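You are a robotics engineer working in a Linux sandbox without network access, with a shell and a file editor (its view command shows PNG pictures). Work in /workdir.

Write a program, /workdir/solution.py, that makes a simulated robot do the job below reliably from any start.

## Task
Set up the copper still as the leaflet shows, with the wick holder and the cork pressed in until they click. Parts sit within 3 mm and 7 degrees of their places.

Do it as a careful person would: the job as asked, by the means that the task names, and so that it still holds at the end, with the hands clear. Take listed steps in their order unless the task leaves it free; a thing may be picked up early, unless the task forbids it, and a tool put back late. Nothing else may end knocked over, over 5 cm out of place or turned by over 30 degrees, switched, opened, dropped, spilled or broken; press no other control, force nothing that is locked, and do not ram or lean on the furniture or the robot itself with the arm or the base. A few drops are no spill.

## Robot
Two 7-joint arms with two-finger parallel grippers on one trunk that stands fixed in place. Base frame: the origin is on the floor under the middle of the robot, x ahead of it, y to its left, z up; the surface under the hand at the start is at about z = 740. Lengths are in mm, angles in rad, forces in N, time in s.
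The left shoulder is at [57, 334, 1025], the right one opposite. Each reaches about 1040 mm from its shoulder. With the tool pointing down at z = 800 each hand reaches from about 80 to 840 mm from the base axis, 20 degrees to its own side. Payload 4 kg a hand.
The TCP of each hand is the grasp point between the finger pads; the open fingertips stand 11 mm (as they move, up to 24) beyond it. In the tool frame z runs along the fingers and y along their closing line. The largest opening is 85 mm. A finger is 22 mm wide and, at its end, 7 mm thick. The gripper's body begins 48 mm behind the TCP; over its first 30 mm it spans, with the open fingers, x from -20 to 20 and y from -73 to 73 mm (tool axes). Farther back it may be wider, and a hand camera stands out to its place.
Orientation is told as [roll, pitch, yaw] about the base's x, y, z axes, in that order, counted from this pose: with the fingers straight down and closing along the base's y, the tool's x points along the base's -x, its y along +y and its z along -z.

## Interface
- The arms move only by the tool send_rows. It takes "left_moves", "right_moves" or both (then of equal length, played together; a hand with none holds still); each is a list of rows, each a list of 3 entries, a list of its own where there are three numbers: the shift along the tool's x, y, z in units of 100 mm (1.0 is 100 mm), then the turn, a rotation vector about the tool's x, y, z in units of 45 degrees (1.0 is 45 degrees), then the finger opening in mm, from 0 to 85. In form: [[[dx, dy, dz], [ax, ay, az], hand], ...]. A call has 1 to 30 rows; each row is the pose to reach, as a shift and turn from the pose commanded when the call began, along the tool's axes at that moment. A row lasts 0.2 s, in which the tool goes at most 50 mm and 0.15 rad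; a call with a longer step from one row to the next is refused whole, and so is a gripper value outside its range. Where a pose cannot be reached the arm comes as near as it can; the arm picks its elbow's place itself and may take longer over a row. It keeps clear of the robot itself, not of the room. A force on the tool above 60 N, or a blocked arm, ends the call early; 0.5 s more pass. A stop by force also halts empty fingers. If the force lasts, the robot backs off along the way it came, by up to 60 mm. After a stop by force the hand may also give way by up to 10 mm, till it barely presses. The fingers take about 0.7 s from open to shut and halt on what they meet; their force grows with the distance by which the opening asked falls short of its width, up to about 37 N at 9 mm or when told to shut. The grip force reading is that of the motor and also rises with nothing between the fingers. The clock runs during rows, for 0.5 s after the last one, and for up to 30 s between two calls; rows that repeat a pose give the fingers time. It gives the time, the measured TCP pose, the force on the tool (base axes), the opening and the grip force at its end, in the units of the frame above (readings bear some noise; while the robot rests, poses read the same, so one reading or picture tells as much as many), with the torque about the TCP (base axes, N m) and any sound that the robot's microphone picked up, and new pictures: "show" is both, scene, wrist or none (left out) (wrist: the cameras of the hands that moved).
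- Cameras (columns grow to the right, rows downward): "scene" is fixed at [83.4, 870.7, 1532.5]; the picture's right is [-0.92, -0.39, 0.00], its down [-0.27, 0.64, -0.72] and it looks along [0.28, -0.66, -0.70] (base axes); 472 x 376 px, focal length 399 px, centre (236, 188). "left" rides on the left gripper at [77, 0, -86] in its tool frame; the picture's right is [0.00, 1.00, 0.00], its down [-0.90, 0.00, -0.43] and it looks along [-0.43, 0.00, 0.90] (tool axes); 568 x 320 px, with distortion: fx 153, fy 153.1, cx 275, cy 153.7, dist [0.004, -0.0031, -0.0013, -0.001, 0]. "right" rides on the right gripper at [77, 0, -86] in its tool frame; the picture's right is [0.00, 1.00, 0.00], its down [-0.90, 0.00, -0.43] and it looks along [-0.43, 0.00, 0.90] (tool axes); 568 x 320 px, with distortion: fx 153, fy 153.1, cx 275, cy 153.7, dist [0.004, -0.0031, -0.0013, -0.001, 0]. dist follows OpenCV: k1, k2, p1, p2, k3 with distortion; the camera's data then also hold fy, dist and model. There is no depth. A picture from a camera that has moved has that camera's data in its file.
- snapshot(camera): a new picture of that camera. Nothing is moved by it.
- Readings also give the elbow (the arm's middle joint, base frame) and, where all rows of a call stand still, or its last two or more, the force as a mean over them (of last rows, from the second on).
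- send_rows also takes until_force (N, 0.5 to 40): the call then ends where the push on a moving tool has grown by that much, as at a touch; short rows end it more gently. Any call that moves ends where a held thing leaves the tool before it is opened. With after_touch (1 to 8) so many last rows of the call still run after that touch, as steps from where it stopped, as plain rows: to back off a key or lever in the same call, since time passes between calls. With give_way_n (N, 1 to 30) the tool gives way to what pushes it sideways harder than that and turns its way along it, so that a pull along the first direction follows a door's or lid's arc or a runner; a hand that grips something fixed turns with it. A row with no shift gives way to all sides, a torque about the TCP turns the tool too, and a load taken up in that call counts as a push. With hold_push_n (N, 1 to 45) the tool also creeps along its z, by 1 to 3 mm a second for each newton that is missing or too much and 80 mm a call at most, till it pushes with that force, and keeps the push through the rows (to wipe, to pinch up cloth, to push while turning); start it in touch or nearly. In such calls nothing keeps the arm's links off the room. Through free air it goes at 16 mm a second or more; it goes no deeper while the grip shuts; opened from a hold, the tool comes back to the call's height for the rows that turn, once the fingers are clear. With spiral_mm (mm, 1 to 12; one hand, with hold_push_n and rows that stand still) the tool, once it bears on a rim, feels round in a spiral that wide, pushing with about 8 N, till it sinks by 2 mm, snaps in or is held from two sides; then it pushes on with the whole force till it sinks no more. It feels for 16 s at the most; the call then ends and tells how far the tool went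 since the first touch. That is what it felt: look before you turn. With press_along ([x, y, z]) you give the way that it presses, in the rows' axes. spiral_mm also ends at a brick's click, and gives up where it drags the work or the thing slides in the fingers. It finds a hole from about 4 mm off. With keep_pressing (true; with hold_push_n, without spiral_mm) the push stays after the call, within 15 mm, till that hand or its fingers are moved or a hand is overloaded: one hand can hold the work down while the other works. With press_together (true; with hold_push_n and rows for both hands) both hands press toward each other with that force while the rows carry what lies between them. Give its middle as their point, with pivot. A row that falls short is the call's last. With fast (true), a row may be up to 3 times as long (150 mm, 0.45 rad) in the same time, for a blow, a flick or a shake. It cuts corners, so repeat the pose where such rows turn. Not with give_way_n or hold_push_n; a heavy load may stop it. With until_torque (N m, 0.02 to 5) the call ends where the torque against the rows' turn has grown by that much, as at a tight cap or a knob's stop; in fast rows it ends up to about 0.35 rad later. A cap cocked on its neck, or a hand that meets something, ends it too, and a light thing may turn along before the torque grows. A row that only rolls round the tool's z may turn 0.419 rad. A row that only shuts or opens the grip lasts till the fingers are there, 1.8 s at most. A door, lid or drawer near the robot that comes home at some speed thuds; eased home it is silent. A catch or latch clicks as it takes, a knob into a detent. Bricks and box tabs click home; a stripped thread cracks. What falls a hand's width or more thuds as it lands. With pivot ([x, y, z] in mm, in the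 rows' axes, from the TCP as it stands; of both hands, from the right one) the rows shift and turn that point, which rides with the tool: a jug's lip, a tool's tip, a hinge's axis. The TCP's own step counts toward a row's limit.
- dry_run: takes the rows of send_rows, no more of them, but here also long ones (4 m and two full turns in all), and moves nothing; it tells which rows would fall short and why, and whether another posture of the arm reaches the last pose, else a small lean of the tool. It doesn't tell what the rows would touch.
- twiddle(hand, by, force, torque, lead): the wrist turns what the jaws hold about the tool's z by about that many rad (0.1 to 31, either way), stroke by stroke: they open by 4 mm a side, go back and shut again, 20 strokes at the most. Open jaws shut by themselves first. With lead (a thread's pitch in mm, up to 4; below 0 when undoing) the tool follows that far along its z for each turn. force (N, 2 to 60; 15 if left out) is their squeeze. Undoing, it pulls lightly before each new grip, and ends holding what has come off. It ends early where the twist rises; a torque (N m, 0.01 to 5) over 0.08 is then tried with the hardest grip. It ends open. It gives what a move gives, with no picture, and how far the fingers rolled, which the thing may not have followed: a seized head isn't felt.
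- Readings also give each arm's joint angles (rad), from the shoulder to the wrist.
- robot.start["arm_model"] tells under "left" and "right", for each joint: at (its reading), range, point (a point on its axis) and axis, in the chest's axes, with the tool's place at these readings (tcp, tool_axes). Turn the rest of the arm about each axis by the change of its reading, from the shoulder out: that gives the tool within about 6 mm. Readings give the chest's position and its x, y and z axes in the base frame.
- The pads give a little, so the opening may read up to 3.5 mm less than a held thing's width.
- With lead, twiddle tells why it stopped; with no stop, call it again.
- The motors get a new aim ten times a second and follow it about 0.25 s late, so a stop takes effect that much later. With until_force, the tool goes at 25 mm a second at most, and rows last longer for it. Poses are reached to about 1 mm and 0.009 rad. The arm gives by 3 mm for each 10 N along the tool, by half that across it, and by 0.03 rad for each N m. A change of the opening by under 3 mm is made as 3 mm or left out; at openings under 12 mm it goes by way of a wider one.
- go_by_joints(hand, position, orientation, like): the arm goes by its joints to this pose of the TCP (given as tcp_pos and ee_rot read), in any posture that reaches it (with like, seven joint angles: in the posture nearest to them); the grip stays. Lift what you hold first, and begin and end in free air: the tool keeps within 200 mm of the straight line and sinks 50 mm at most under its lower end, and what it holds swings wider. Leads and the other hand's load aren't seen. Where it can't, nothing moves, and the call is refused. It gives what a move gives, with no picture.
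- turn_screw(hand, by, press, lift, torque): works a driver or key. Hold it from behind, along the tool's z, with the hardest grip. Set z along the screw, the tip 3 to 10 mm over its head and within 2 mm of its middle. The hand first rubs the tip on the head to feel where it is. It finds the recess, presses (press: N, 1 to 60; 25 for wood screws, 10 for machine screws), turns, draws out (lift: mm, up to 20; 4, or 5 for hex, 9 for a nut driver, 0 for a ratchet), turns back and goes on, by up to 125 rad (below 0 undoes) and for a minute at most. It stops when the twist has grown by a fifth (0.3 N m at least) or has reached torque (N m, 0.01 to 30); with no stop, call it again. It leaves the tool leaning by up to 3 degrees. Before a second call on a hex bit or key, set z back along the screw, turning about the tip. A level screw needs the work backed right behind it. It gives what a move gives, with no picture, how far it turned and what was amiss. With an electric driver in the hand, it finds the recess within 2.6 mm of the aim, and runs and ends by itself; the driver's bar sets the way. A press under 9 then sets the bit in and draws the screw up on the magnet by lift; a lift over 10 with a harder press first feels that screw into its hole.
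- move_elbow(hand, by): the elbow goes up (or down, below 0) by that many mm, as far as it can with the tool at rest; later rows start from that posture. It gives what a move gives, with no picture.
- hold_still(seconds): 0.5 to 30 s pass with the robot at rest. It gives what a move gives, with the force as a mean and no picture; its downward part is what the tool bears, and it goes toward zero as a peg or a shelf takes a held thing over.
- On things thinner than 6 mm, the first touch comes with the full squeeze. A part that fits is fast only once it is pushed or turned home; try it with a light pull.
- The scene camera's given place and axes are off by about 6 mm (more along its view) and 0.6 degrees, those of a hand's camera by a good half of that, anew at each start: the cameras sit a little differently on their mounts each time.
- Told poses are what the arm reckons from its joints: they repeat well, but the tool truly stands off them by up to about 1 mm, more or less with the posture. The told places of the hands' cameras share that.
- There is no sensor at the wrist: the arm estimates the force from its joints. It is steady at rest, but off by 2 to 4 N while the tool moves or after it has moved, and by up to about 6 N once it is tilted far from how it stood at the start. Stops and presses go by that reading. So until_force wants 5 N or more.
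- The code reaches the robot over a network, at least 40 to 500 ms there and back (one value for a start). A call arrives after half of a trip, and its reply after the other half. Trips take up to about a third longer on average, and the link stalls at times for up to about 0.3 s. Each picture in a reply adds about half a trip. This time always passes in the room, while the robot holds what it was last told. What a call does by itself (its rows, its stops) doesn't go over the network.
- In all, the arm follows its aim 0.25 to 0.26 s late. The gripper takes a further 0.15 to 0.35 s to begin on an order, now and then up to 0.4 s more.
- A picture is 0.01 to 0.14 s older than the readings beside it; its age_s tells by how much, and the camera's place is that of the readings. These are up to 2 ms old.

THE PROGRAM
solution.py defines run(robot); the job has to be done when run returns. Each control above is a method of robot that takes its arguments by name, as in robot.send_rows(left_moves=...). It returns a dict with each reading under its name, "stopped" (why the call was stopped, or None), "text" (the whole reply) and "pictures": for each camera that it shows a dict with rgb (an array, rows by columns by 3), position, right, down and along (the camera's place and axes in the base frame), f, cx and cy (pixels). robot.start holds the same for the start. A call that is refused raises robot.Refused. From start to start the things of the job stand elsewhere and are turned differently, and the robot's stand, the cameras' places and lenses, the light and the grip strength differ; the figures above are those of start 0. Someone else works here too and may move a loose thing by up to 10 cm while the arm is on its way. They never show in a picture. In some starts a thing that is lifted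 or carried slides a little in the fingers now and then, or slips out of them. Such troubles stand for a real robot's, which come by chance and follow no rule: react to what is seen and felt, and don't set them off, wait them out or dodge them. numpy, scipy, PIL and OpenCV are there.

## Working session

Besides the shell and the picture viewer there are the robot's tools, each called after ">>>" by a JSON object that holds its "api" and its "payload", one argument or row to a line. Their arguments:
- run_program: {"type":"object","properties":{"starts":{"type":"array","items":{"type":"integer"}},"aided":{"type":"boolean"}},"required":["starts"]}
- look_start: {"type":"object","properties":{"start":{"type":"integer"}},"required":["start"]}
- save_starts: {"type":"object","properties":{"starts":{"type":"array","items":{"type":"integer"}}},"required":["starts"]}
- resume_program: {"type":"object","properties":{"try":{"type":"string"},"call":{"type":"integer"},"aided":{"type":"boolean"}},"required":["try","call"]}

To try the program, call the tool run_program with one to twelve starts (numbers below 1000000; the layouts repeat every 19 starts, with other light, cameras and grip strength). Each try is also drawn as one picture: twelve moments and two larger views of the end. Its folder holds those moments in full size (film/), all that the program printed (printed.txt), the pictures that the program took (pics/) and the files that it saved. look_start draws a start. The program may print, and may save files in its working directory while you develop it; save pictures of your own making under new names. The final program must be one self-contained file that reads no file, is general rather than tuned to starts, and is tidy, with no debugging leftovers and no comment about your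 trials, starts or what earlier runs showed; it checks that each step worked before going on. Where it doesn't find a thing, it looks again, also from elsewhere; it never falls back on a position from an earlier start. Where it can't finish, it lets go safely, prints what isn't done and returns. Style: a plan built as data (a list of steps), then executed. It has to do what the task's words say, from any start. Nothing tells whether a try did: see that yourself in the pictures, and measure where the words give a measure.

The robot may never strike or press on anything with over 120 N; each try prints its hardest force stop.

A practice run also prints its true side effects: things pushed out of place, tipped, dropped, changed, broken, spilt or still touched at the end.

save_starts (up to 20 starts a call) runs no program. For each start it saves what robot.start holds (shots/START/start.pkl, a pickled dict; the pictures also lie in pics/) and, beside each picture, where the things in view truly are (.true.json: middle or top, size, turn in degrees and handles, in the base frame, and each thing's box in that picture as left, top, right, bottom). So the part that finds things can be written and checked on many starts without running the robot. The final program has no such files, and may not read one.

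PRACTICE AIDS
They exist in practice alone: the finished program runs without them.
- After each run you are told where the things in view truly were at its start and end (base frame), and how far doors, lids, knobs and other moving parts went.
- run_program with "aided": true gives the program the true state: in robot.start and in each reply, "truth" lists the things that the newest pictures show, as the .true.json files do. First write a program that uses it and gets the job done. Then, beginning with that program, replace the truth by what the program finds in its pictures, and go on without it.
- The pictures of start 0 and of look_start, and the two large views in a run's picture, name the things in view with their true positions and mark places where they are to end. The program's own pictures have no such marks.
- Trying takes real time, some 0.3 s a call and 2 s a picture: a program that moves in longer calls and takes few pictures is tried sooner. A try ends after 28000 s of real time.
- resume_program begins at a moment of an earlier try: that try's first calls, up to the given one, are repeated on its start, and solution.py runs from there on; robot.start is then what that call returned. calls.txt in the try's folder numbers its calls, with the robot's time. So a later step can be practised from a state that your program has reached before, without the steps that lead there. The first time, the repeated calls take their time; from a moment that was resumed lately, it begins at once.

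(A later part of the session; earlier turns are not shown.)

View /workdir/v/a.png

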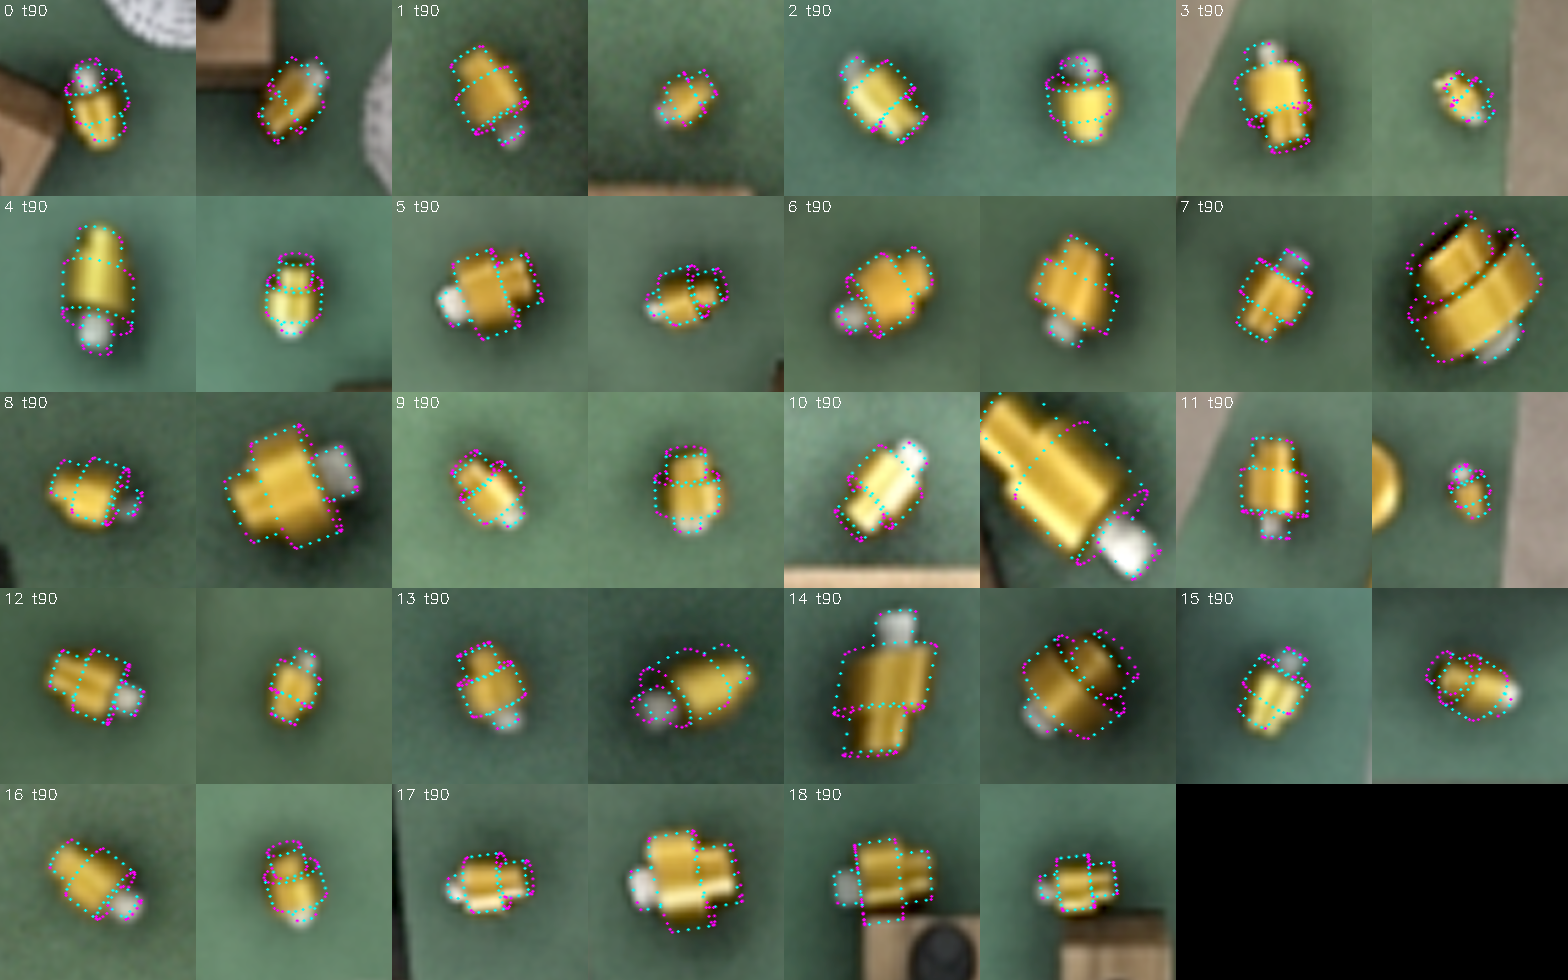

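```bash
cd /workdir; wc -l src/*.py dev/*.py *.py; cat mk.sh; cat src/00_head.py src/10_shape.py
```

```text
    75 src/00_head.py
   150 src/10_shape.py
    87 src/20_models.py
    34 src/25_gripper.py
   157 src/30_camera.py
   209 src/40_find.py
    51 src/45_kit.py
    91 src/50_room.py
   294 src/60_hand.py
    81 src/65_search.py
    86 src/70_survey.py
    46 dev/base.py
    16 dev/e1.py
    20 dev/e2.py
    36 dev/e3.py
    51 dev/e4.py
    14 dev/e5.py
     7 dev/e6.py
    17 dev/rec.py
    24 fake.py
    46 gfit.py
    37 kin.py
    20 lay.py
    21 leaf.py
  1093 solution.py
    26 sv.py
    18 t1.py
    15 t10.py
     7 t11.py
    16 t12.py
    13 t13.py
    13 t14.py
    12 t15.py
    14 t16.py
    17 t2.py
    44 t3.py
    20 t4.py
    39 t5.py
    29 t6.py
    12 t7.py
    14 t8.py
    12 t9.py
    22 tr.py
    21 tri.py
    34 vt.py
  3161 total
#!/bin/bash
cd /workdir; cat src/*.py dev/rec.py "$@" > solution.py; python3 -m py_compile solution.py
"""Sets up the copper still as its leaflet shows.

Lengths are in mm and angles in rad.  A pose is a 4 x 4 matrix.  The file goes
from shapes, over seeing and moving, to the plan (PLAN) and its execution (run).
"""
import itertools
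from dataclasses import dataclass, field, replace
from functools import cached_property, lru_cache
from operator import itemgetter

import cv2
import numpy as np
from scipy.spatial.transform import Rotation

TABLE = 740.0
UP = np.array([0.0, 0.0, 1.0])
first = itemgetter(0)


# ---------------------------------------------------------------- poses

def unit(v):
    v = np.asarray(v, float)
    return v / np.maximum(np.linalg.norm(v, axis=-1, keepdims=True), 1e-12)


def wrap(angle, period=2 * np.pi):
    return (angle + period / 2) % period - period / 2


def turn(vector):
    return cv2.Rodrigues(np.asarray(vector, float))[0]


def turn_vector(rotation):
    return Rotation.from_matrix(rotation).as_rotvec()


def pose(position=(0, 0, 0), rotation=None, yaw=0.0):
    result = np.eye(4)
    result[:3, :3] = turn(UP * yaw) if rotation is None else rotation
    result[:3, 3] = position
    return result


def inverse(p):
    return pose(-p[:3, :3].T @ p[:3, 3], p[:3, :3].T)


def carry(p, points):
    return np.asarray(points, float) @ p[:3, :3].T + p[:3, 3]


def shifted(p, by):
    return pose(p[:3, 3] + by, p[:3, :3])


def yaw_of(p):
    return np.arctan2(p[1, 0], p[0, 0])


def tilt_of(p):
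    return np.arccos(np.clip(p[2, 2], -1, 1))


def across(axis):
    """Two unit vectors at right angles to the axis and to each other."""
    one = unit(np.cross([0, 1, 0] if abs(axis[1]) < 0.9 else [1, 0, 0], axis))
    return one, np.cross(axis, one)


def tool_axes(yaw, lean=0.0):
    """The tool's axes; with a lean above 0 the fingers point along the yaw."""
    return turn(UP * yaw) @ turn([0, -lean, 0]) @ np.diag([-1.0, 1.0, -1.0])


# ---------------------------------------------------------------- shapes

GREEN, WOOD, COPPER, BRASS, IRON, STEEL, WHITE, BLUE, PURPLE, HOLE = range(10)
SHINY = (COPPER, BRASS, STEEL)


def mirrors_table(rays, normals, up):
    """Where a shiny face with these normals shows the table rather than its own colour."""
    return (rays - 2 * (rays * normals).sum(-1, keepdims=True) * normals) @ up < -0.05


@dataclass
class Lathe:
    """A turned surface: rows (radius, height, material of the face that follows),
    outward along the underside, up the outside and inward over the top."""
    rows: list
    origin: tuple = (0, 0, 0)
    axis: tuple = (0, 0, 1)
    exact: bool = True      # False: only a stand-in for the true surface, with no edges to fit


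@dataclass
class Block:
    low: tuple
    high: tuple
    material: int


def rod(start, end, radius, material):
    along = np.subtract(end, start)
    length = np.linalg.norm(along)
    return Lathe([(radius, 0, material), (radius, length, material)], np.array(start, float), along / length)


class Shape:
    """Turned surfaces and blocks in a frame of their own."""

    def __init__(self, *pieces):
        self.lathes = [p for p in pieces if isinstance(p, Lathe)]
        self.blocks = [p for p in pieces if isinstance(p, Block)]
        faces = []
        for lathe in self.lathes:
            axis = unit(lathe.axis)
            for (r0, z0, material), (r1, z1, _) in zip(lathe.rows, lathe.rows[1:]):
                faces.append([*(lathe.origin + axis * z0), *axis, r0, r1 - r0, (z1 - z0) or 2e-3, material])
        faces = np.array(faces).reshape(-1, 10)
        self.base, self.axis = faces[:, :3], faces[:, 3:6]
        self.radius, self.widening, self.rise = faces[:, 6:9].T
        self.materials = np.r_[faces[:, 9], [b.material for b in self.blocks], -1].astype(int)
        self.points = self._surface(3.0)
        self.middle = (self.points.min(0) + self.points.max(0)) / 2
        self.reach = np.linalg.norm(self.points - self.middle, axis=1).max()

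    def _surface(self, step):
        clouds = []
        for base, axis, r, dr, dz in zip(self.base, self.axis, self.radius, self.widening, self.rise):
            e1, e2 = across(axis)
            for s in np.linspace(0, 1, int(np.hypot(dr, dz) / step) + 2):
                a = np.linspace(0, 2 * np.pi, int(6.3 * (r + s * dr) / step) + 1, endpoint=False)[:, None]
                clouds.append(base + axis * s * dz + (r + s * dr) * (np.cos(a) * e1 + np.sin(a) * e2))
        for block in self.blocks:
            wide = max(step, np.linalg.norm(np.subtract(block.high, block.low)) / 55)
            ticks = [np.linspace(a, b, int((b - a) / wide) + 2) for a, b in zip(block.low, block.high)]
            grid = np.stack(np.meshgrid(*ticks), -1).reshape(-1, 3)
            clouds.append(grid[((grid == block.low) | (grid == block.high)).any(1)])
        cloud = np.vstack(clouds)
        return cloud[np.unique(np.round(cloud / (0.7 * step)), axis=0, return_index=True)[1]]

    def cast(self, eye, rays):
        """Distance to and number of the face that each unit ray meets first (inf and -1 for none)."""
        offset = eye - self.base
        oz, dz = (offset * self.axis).sum(1), rays @ self.axis.T
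        slope = self.widening / self.rise
        r0 = self.radius + slope * oz
        a = 1 - dz ** 2 * (1 + slope ** 2)
        b = rays @ offset.T - dz * (oz + slope * r0)
        c = (offset ** 2).sum(1) - oz ** 2 - r0 ** 2
        with np.errstate(all="ignore"):
            root = np.sqrt(b * b - a * c)
            hits = np.full(a.shape, np.inf)
            for t in ((-b - root) / a, (-b + root) / a):
                s = (oz + t * dz) / self.rise
                hits = np.where((s >= 0) & (s <= 1) & (t > 0) & (t < hits), t, hits)
            columns = [hits]
            for block in self.blocks:
                t0, t1 = (block.low - eye) / rays, (block.high - eye) / rays
                enter, leave = np.minimum(t0, t1).max(1), np.maximum(t0, t1).min(1)
                columns.append(np.where((enter <= leave) & (enter > 0), enter, np.inf)[:, None])
        hits = np.hstack(columns)
        distance = hits.min(1)
        return distance, np.where(np.isfinite(distance), hits.argmin(1), -1)

    def normals(self, points, faces):
        """The outward normals at points on turned faces."""
        faces = np.clip(faces, 0, len(self.base) - 1)
        offsets, axes = points - self.base[faces], self.axis[faces]
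        outward = unit(offsets - axes * (offsets * axes).sum(1, keepdims=True))
        return unit(outward * self.rise[faces, None] - axes * self.widening[faces, None])

    def outline(self, eye, up, step):
        """Points on the creases and the contour that face the eye, the lines' ways there,
        and how plainly they show (up to 1)."""
        points, ways, plain = [], [], []

        def line(start, end, how_plain=1.0):
            count = max(1, int(np.linalg.norm(end - start) / step))
            points.append(start + np.outer((np.arange(count) + 0.5) / count, end - start))
            ways.append(np.tile(unit(end - start), (count, 1)))
            plain.append(np.full(count, how_plain))

        for lathe in (lathe for lathe in self.lathes if lathe.exact):
            axis = unit(lathe.axis)
            e1, e2 = across(axis)
            rows = np.array(lathe.rows, float)
            local = np.array([e1, e2, axis]) @ (eye - lathe.origin)
            away, bearing = np.hypot(local[0], local[1]) + 1e-9, np.arctan2(local[1], local[0])
            run = unit(np.diff(rows[:, :2], axis=0))
            limit = run[:, 1] * rows[:-1, 0] + run[:, 0] * (local[2] - rows[:-1, 1])
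            for i, (r, z, material) in enumerate(rows):
                if r > 0.5 and 0 < i < len(run):
                    a = np.linspace(0, 2 * np.pi, max(8, int(6.3 * r / step)), endpoint=False)
                    facing = [run[k, 1] * away * np.cos(a - bearing) > limit[k] for k in (i - 1, i)]
                    crease = run[i - 1] @ run[i] < 0.75 or rows[i - 1, 2] != material
                    shows = (facing[0] | facing[1]) if crease else (facing[0] != facing[1])
                    out = np.outer(np.cos(a[shows]), e1) + np.outer(np.sin(a[shows]), e2)
                    points.append(lathe.origin + axis * z + r * out)
                    ways.append(np.outer(np.cos(a[shows]), e2) - np.outer(np.sin(a[shows]), e1))
                    rays, bright = unit(points[-1] - eye), False
                    for k, seen in zip((i - 1, i), facing):
                        normals = out * run[k, 1] - axis * run[k, 0]
                        dim = mirrors_table(rays, normals, up) if rows[k, 2] in SHINY else normals @ up < 0.2
                        bright = bright | (seen[shows] & ~dim)
                    plain.append(np.where(bright, 1.0, 0.25))
                if i < len(run) and run[i, 1] > 0 and abs(limit[i]) < run[i, 1] * away:
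                    for side in (-1, 1):
                        a = bearing + side * np.arccos(limit[i] / (run[i, 1] * away))
                        out = np.cos(a) * e1 + np.sin(a) * e2
                        line(*(lathe.origin + axis * h + out * q for q, h, _ in rows[i:i + 2]),
                             0.6 if material in SHINY else 1.0)
        for block in self.blocks:
            (x0, y0, _), (x1, y1, top) = block.low, block.high
            corners = np.array([[x0, y0, top], [x1, y0, top], [x1, y1, top], [x0, y1, top]], float)
            for i in range(4):
                line(corners[i - 1], corners[i])
        points, ways, plain = np.vstack(points), np.vstack(ways), np.concatenate(plain)
        distance = np.linalg.norm(points - eye, axis=1)
        shows = self.cast(eye, unit(points - eye))[0] > distance - 1.5
        return points[shows], ways[shows], plain[shows]
```

```bash
cd /workdir; cat src/20_models.py src/25_gripper.py src/30_camera.py
```

```text
# ---------------------------------------------------------------- the kit, as measured

def turned(*rows):
    return Shape(Lathe(list(rows)))


def thirds(radius, x=0.0, z=0.0):
    return [np.array([x + radius * np.cos(a), radius * np.sin(a), z]) for a in np.radians([90, 210, 330])]


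def collar(outer, inner, low, high, material, origin=(0, 0, 0), chamfer=0.0):
    bore = [(inner + chamfer, high, material), (inner, high - chamfer, HOLE)] if chamfer else [(inner, high, material)]
    return Lathe([(outer, low, material), (outer, high, material), *bore, (inner, low, HOLE)], origin)


def drilled(x, radius, z):
    return Lathe([(radius + 1, z + 0.1, WOOD), (radius, z + 0.1, HOLE), (0, z + 0.1, HOLE)], (x, 0, 0))


def joined(*placed):
    """One shape out of pairs of a shape and where its origin lies."""
    return Shape(*[replace(lathe, origin=np.add(lathe.origin, at)) for shape, at in placed for lathe in shape.lathes],
                 *[Block(np.add(block.low, at), np.add(block.high, at), block.material)
                   for shape, at in placed for block in shape.blocks])


BOILER_X, COOLER_X = -62.0, 72.0
BOARD = Shape(
    Block((-135, -70, 0), (135, 70, 18), WOOD),
    collar(25.7, 23.4, 18, 21.5, BRASS, (BOILER_X, 0, 0)),
    collar(20.8, 18.4, 18, 21.5, BRASS, (COOLER_X, 0, 0)),
    *[collar(9, 5, 18, 32, BRASS, at, 1.5) for at in thirds(52, BOILER_X)],
    *[collar(8.2, 4.6, 18, 26, BRASS, at, 1.5) for at in thirds(38, COOLER_X)])
LEG_RACK = Shape(Block((-66.5, -17, 0), (253.5, 17, 26), WOOD),
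                 *[drilled(x, r, 26) for x, r in ((93, 6.6), (140, 6.6), (187, 2.6), (234, 4.8))])
PIPE_RACK = Shape(Block((-89.3, -26, 0), (155, 26, 30.5), WOOD), drilled(127, 4.5, 30.5),
                  Lathe([(10, 30.5, WOOD), (10, 54, WOOD)], (-67, 0, 0), exact=False))
LEAFLET = Shape(Block((0, -210, -220), (302, 210, 0), STEEL))
LEAFLET_FOOT = Shape(Block((0, -210, -1), (110, 210, 0), STEEL))
LEAFLET_REST = pose((0, 0, 10), turn([0, -1.04, 0]))

LAMP = turned((0, 0, BRASS), (22, 0, BRASS), (22, 13, BRASS), (20.5, 16, BRASS), (10.2, 19, BRASS),
              (10.2, 27, BRASS), (7, 27, HOLE), (7, 18, HOLE), (0, 18, HOLE))
FLASK = turned((0, 0, BLUE), (17, 0, BLUE), (17, 32, BLUE), (15, 36, BLUE), (9, 42, BLUE), (9, 50, BLUE),
               (5.4, 50, HOLE), (5.4, 30, HOLE), (0, 30, HOLE))
WICK = turned((0, 0, BRASS), (5.3, 0, BRASS), (5.3, 8, BRASS), (8.7, 8, BRASS), (8.7, 18.3, BRASS),
              (3.6, 18.3, STEEL), (3.6, 24.6, STEEL), (0, 24.6, STEEL))
FUNNEL = turned((0, 0, STEEL), (4, 0, STEEL), (4, 12, STEEL), (17, 24, STEEL), (17, 33, STEEL),
                (15, 33, STEEL), (15, 26, STEEL), (9, 17, STEEL), (0, 13, STEEL))
LEG = turned((0, 0, IRON), (4.5, 0, IRON), (4.5, 12, IRON), (7.4, 12, IRON), (7.4, 52, IRON), (4.5, 52, IRON),
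             (4.5, 62, IRON), (0, 62, IRON))
TRIVET = Shape(collar(44.7, 40, 0, 11.7, IRON), *[collar(9.5, 5.4, 0, 11.7, IRON, at) for at in thirds(52)])
TRIPOD = Shape(
    Lathe([(20.2, 81, IRON), (28.2, 81, IRON), (28.2, 92, IRON), (20.2, 92, IRON), (20.2, 81, IRON)]),
    *[rod(a, b, 3.6, IRON) for foot, knee, hip in zip(thirds(38.3), thirds(38.3, z=18), thirds(27, z=83))
      for a, b in ((foot, knee), (knee, hip))])
BOILER = turned((0, 0, COPPER), (38, 0, COPPER), (38, 7, COPPER), (43.5, 7, COPPER), (46.6, 15, COPPER),
                (48.5, 23, COPPER), (49, 31, COPPER), (45.2, 39, COPPER), (39.3, 46, COPPER), (29, 53, BRASS),
                (29, 69, BRASS), (27, 69, BRASS), (26.8, 55.2, BRASS), (22.9, 55.2, COPPER), (0, 55, COPPER))
CAN = turned((0, 0, COPPER), (20, 0, COPPER), (20, 8, COPPER), (29, 8, COPPER), (29.3, 94, BRASS),
             (26.9, 94, COPPER), (26.9, 10, COPPER), (0, 10, COPPER))
SIEVE = turned((0, 0, STEEL), (25.5, 0, STEEL), (25.5, 2, STEEL), (6, 2, STEEL), (6, 17, STEEL), (0, 17, STEEL))
COIL = Shape(
    Lathe([(0, 0, BRASS), (3.5, 0, BRASS), (3.5, 22.5, BRASS), (10.5, 22.5, BRASS), (10.5, 25.5, BRASS), (0, 25.5, BRASS)]),
    Lathe([(0, 29, COPPER), (20.5, 32, COPPER), (20.5, 89, COPPER), (8, 92, COPPER)], exact=False),
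    Lathe([(8, 92, BRASS), (8, 126, BRASS), (6, 126, HOLE), (6, 116, HOLE), (0, 116, HOLE)]))
COLUMN = turned((19.6, 0, BRASS), (25.5, 0, BRASS), (25.5, 10, BRASS), (29, 10, COPPER), (29, 56, COPPER),
                (27, 56, COPPER), (27, 10, COPPER), (19.6, 10, HOLE), (19.6, 0, HOLE))
LID = turned((9.4, 0, BRASS), (25.5, 0, BRASS), (25.5, 6, BRASS), (29.5, 6, BRASS), (29.5, 8.5, BRASS),
             (13.8, 8.5, BRASS), (13.8, 19.5, BRASS), (9.4, 19.5, HOLE), (9.4, 0, HOLE))
BASKET = turned((0, 0, STEEL), (24, 0, HOLE), (24, 23.3, PURPLE), (6, 23.3, HOLE), (6, 46, STEEL), (0, 46, STEEL))
DOME = turned((0, 0, BRASS), (25.5, 0, BRASS), (25.5, 8, BRASS), (29, 8, COPPER), (33.1, 17, COPPER),
              (35, 24, COPPER), (32.3, 30, COPPER), (28, 36, COPPER), (10.4, 46.9, BRASS), (10.4, 60, BRASS),
              (6.6, 60, HOLE), (6.6, 48, HOLE), (0, 48, HOLE))
PIPE_RUN = [(-58, 0, 43.3), (-7.3, 0, 50.6), (57.5, 0, 45.2), (66.8, 0, 37), (66.8, 0, 13)]
PIPE = Shape(
    Lathe([(0, 24, BRASS), (5.5, 24, BRASS), (5.5, 34, BRASS), (10.2, 34, BRASS), (10.2, 60.2, BRASS),
           (6.3, 60.2, HOLE), (6.3, 51, HOLE), (0, 51, HOLE)], (-67, 0, 0)),
    *[rod(a, b, 5, COPPER) for a, b in zip(PIPE_RUN, PIPE_RUN[1:])],
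    Lathe([(0, 0, COPPER), (5, 0, COPPER), (5, 10.5, COPPER), (8.8, 10.5, COPPER), (8.8, 13, COPPER), (0, 13, COPPER)],
          (66.8, 0, 0)))
CORK = turned((0, 0, WOOD), (5.7, 0, WOOD), (5.7, 8, WOOD), (9.5, 8, WOOD), (9.5, 21.5, WOOD),
              (3.8, 21.5, WOOD), (2.5, 20, HOLE), (0, 20, HOLE))
THERMOMETER = turned((0, 0, STEEL), (2, 0, STEEL), (2, 20, STEEL), (14.6, 20, STEEL), (14.6, 31.7, WHITE),
                     (0, 31.7, WHITE))


# ---------------------------------------------------------------- the gripper

CAMERA_AT = np.array([77.0, 0.0, -86.0])
PAD = 11.0      # half the width of a finger


def fingertip(gap):
    """How far the fingertips stand beyond the TCP at this opening."""
    return np.sqrt(57.15 ** 2 - (gap / 2 - 4.9) ** 2) - 32


def finger_boxes(gap):
    """Boxes (low and high corner, in the tool's frame) round the fingers and their links."""
    g, t = gap / 2, fingertip(gap)
    one = np.array([[(-PAD, g, t - 20), (PAD, g + 7.5, t)],
                    [(-PAD, g, t - 38), (PAD, g + 13, t - 20)],
                    [(-19.5, g + 1, t - 46), (19.5, g + 24, t - 36)],
                    [(-19.5, max(g - 12, 0), t - 58), (19.5, g + 32, t - 46)],
                    [(-19.5, 0, -95), (19.5, max(g + 32, 62), t - 58)]])
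    other = one * [1, -1, 1]
    other[:, :, 1] = other[:, ::-1, 1]
    return np.vstack([one, other])


HAND_BOXES = np.array([[(-38, -43, -150), (38, 43, -64)],       # the gripper's body
                       [(-54, -20, -128), (-38, 20, -78)],      # its plug
                       [(38, -22, -128), (102, 22, -76)],       # its camera
                       [(-46, -48, -190), (90, 48, -140)]])     # the wrist's flange


def corners(boxes):
    return boxes[:, list(itertools.product((0, 1), repeat=3)), [0, 1, 2]]


# ---------------------------------------------------------------- pictures

GAMMA = 2.2


@dataclass
class Mount:
    """What has to be added to the told place and axes of a hand camera (in its own axes)."""
    fix: np.ndarray = field(default_factory=lambda: np.eye(4))


class Shot:
    """A picture of a hand camera, freed of distortion, with what maps between it and the room."""

    def __init__(self, picture, tool, gap, mount):
        self.tool, self.mount = tool, mount
        axes = np.array([picture["right"], picture["down"], picture["along"]], float).T
        self.told = pose(picture["position"], Rotation.from_matrix(axes).as_matrix())
        self.lens = np.array([[picture["f"], 0, picture["cx"]],
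                              [0, picture.get("fy", picture["f"]), picture["cy"]], [0, 0, 1]], float)
        self.size = picture["rgb"].shape[1::-1]
        maps = cv2.initUndistortRectifyMap(self.lens, np.array(picture.get("dist", np.zeros(5)), float), None,
                                           self.lens, self.size, cv2.CV_32FC2)[0]
        self.rgb = sample(np.ascontiguousarray(picture["rgb"]), maps, cv2.INTER_CUBIC)
        self.blind = ((maps < 2) | (maps > np.subtract(self.size, 3))).any(2)
        self.blind |= self.cover(carry(tool, corners(np.vstack([finger_boxes(gap), HAND_BOXES[:1]]))), 2)

    @cached_property
    def materials(self):
        return materials_in(self)

    @cached_property
    def light(self):
        """The picture in amounts of light, in which a blurred edge lies where the sharp one does."""
        return cv2.GaussianBlur((self.rgb.astype(np.float32) / 255) ** GAMMA, (0, 0), 0.6)

    @property
    def camera(self):
        return self.told @ self.mount.fix

    @property
    def eye(self):
        return self.camera[:3, 3]

    @property
    def matrix(self):
        return self.lens @ inverse(self.camera)[:3]

    def project(self, points):
        """Pixels of points in the room; points that are not in front land far outside."""
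        matrix = self.matrix
        flat = points @ matrix[:, :3].T + matrix[:, 3]
        return flat[..., :2] / np.maximum(flat[..., 2:], 1e-2)

    def rays(self, pixels):
        return unit((pixels @ np.eye(2, 3) + UP) @ (self.camera[:3, :3] @ np.linalg.inv(self.lens)).T)

    def sees(self, pixels):
        u, v = np.moveaxis(np.round(pixels).astype(int), -1, 0)
        inside = (u >= 0) & (u < self.size[0]) & (v >= 0) & (v < self.size[1])
        return inside & ~self.blind[np.where(inside, v, 0), np.where(inside, u, 0)]

    def cover(self, clouds, margin):
        """The pixels that the convex hulls of these clouds of points take up."""
        mask = np.zeros(self.size[::-1], np.uint8)
        for cloud in clouds:
            cloud = cloud[carry(inverse(self.camera), cloud)[:, 2] > 8]
            if len(cloud):
                cv2.fillConvexPoly(mask, cv2.convexHull(np.round(self.project(cloud)).astype(np.int32)), 1)
        return cv2.dilate(mask, np.ones((2 * margin + 1,) * 2, np.uint8)) > 0


def sample(image, pixels, how=cv2.INTER_LINEAR):
    return cv2.remap(image, pixels.astype(np.float32), None, how, borderMode=cv2.BORDER_REPLICATE)


# ---------------------------------------------------------------- fitting shapes to edges

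def hidden(points, eye, things):
    """Which points lie behind one of these things."""
    distances, rays = np.linalg.norm(points - eye, axis=1), unit(points - eye)
    behind = np.zeros(len(points), bool)
    for thing in things:
        close = np.linalg.norm(np.cross(rays, thing.middle - eye), axis=1) < thing.shape.reach
        if close.any():
            met = thing.shape.cast(carry(inverse(thing.pose), eye), rays[close] @ thing.pose[:3, :3])[0]
            behind[close] |= met < distances[close] - 1.5
    return behind


def edges_near(shot, shape, place, spread, hiders=()):
    """For the shape's outline in one picture: its points in the room, their normals in the picture,
    how far along these the likeliest edge lies (pixels), how strong it is, and how plain it should be."""
    eye = carry(inverse(place), shot.eye)
    step = 2.0 * np.linalg.norm(eye - shape.middle) / shot.lens[0, 0]
    points, ways, plain = shape.outline(eye, place[2, :3], max(step, shape.reach / 60))
    points, ways = carry(place, points), ways @ place[:3, :3].T
    keep = shot.sees(shot.project(points)) & (points[:, 2] > TABLE + 0.5)
    keep &= ~hidden(points, shot.eye, hiders)
    points, ways, plain = points[keep], ways[keep], plain[keep]
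    pixels = shot.project(points)
    if not len(points):
        return points, pixels, plain, plain, plain
    normals = unit(shot.project(points + 0.1 * ways) - pixels)[:, ::-1] * [1, -1]
    offsets = np.arange(-2.5 * spread - 1, 2.5 * spread + 1.01, 0.25)
    colours = sample(shot.light, pixels[:, None] + offsets[:, None] * normals[:, None], cv2.INTER_CUBIC)
    slope = np.linalg.norm(colours[:, 4:] - colours[:, :-4], axis=2)
    before, here, after = slope[:, :-2], slope[:, 1:-1], slope[:, 2:]
    peak = (here >= before) & (here > after)
    found = offsets[3:-3] + 0.125 * (after - before) / np.maximum(2 * here - before - after, 1e-3)
    grey = np.maximum(colours[:, 3:-3].mean(2), 0.004)
    level = GAMMA * grey * (0.1 + 0.024 * grey ** (-1 / GAMMA))
    strength = here ** 2 / (here ** 2 + level ** 2)
    liking = peak * strength * np.exp(-0.5 * (found / spread) ** 2)
    best = np.arange(len(points)), liking.argmax(1)
    return points, normals, np.where(peak[best], found[best], 0), (peak * strength)[best], plain


def moved(place, motion, centre):
    """The pose after a shift motion[:3] and a turn motion[3:] about the centre."""
    rotation = turn(motion[3:])
    return pose(centre + rotation @ (place[:3, 3] - centre) + motion[:3], rotation @ place[:3, :3])


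def pixel_rates(shot, points, normals, centre):
    """How fast each point moves along its normal with the six parts of a motion about the centre."""
    here = shot.project(points)
    rates = np.stack([((shot.project(points + 0.01 * e) - here) * normals).sum(1) * 100 for e in np.eye(3)], 1)
    return np.hstack([rates, np.cross(points - centre, rates)])


def fit(shape, place, shots, slack, hiders=(), spreads=(3, 2, 1.5, 1, 1), frame=None, mount=None):
    """Moves a shape till its outline lies on the pictures' edges; returns its pose and the share of
    the outline that does.  slack: how far it is likely to be off along and about the axes of the frame
    (the room's if left out).  With a mount, the camera's seat on the hand is corrected as well."""
    axes, centre = (np.eye(3), carry(place, shape.middle)) if frame is None else (frame[:3, :3], frame[:3, 3])
    slack = np.r_[slack, [8, 8, 8, 0.01, 0.01, 0.01] if mount else np.zeros(6)]
    to_room = np.kron(np.eye(2), axes)
    state, support = np.zeros(12), 0.0
    for spread in spreads:
        now = moved(place, to_room @ (state * slack)[:6], centre)
        normal, pull, found, count = np.eye(12), -state, 0.0, 1e-9
        for shot in shots:
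            points, normals, misses, trust, plain = edges_near(shot, shape, now, spread, hiders)
            rates = np.hstack([pixel_rates(shot, points, normals, centre) @ to_room,
                               -pixel_rates(shot, points, normals, shot.eye) @ np.kron(np.eye(2), shot.camera[:3, :3])])
            rates *= slack
            weights = (trust * plain) ** 2 / (1 + (misses / (0.7 * spread)) ** 2)
            normal, pull = normal + rates.T @ (rates * weights[:, None]), pull + rates.T @ (weights * misses)
            found, count = found + (trust * np.exp(-0.5 * misses ** 2)) @ plain ** 2, count + plain @ plain
        change = np.linalg.solve(normal, pull)
        state, support = state + change, found / count
        if mount:
            mount.fix = mount.fix @ pose((change * slack)[6:9], turn((change * slack)[9:]))
    return moved(place, to_room @ (state * slack)[:6], centre), support
```

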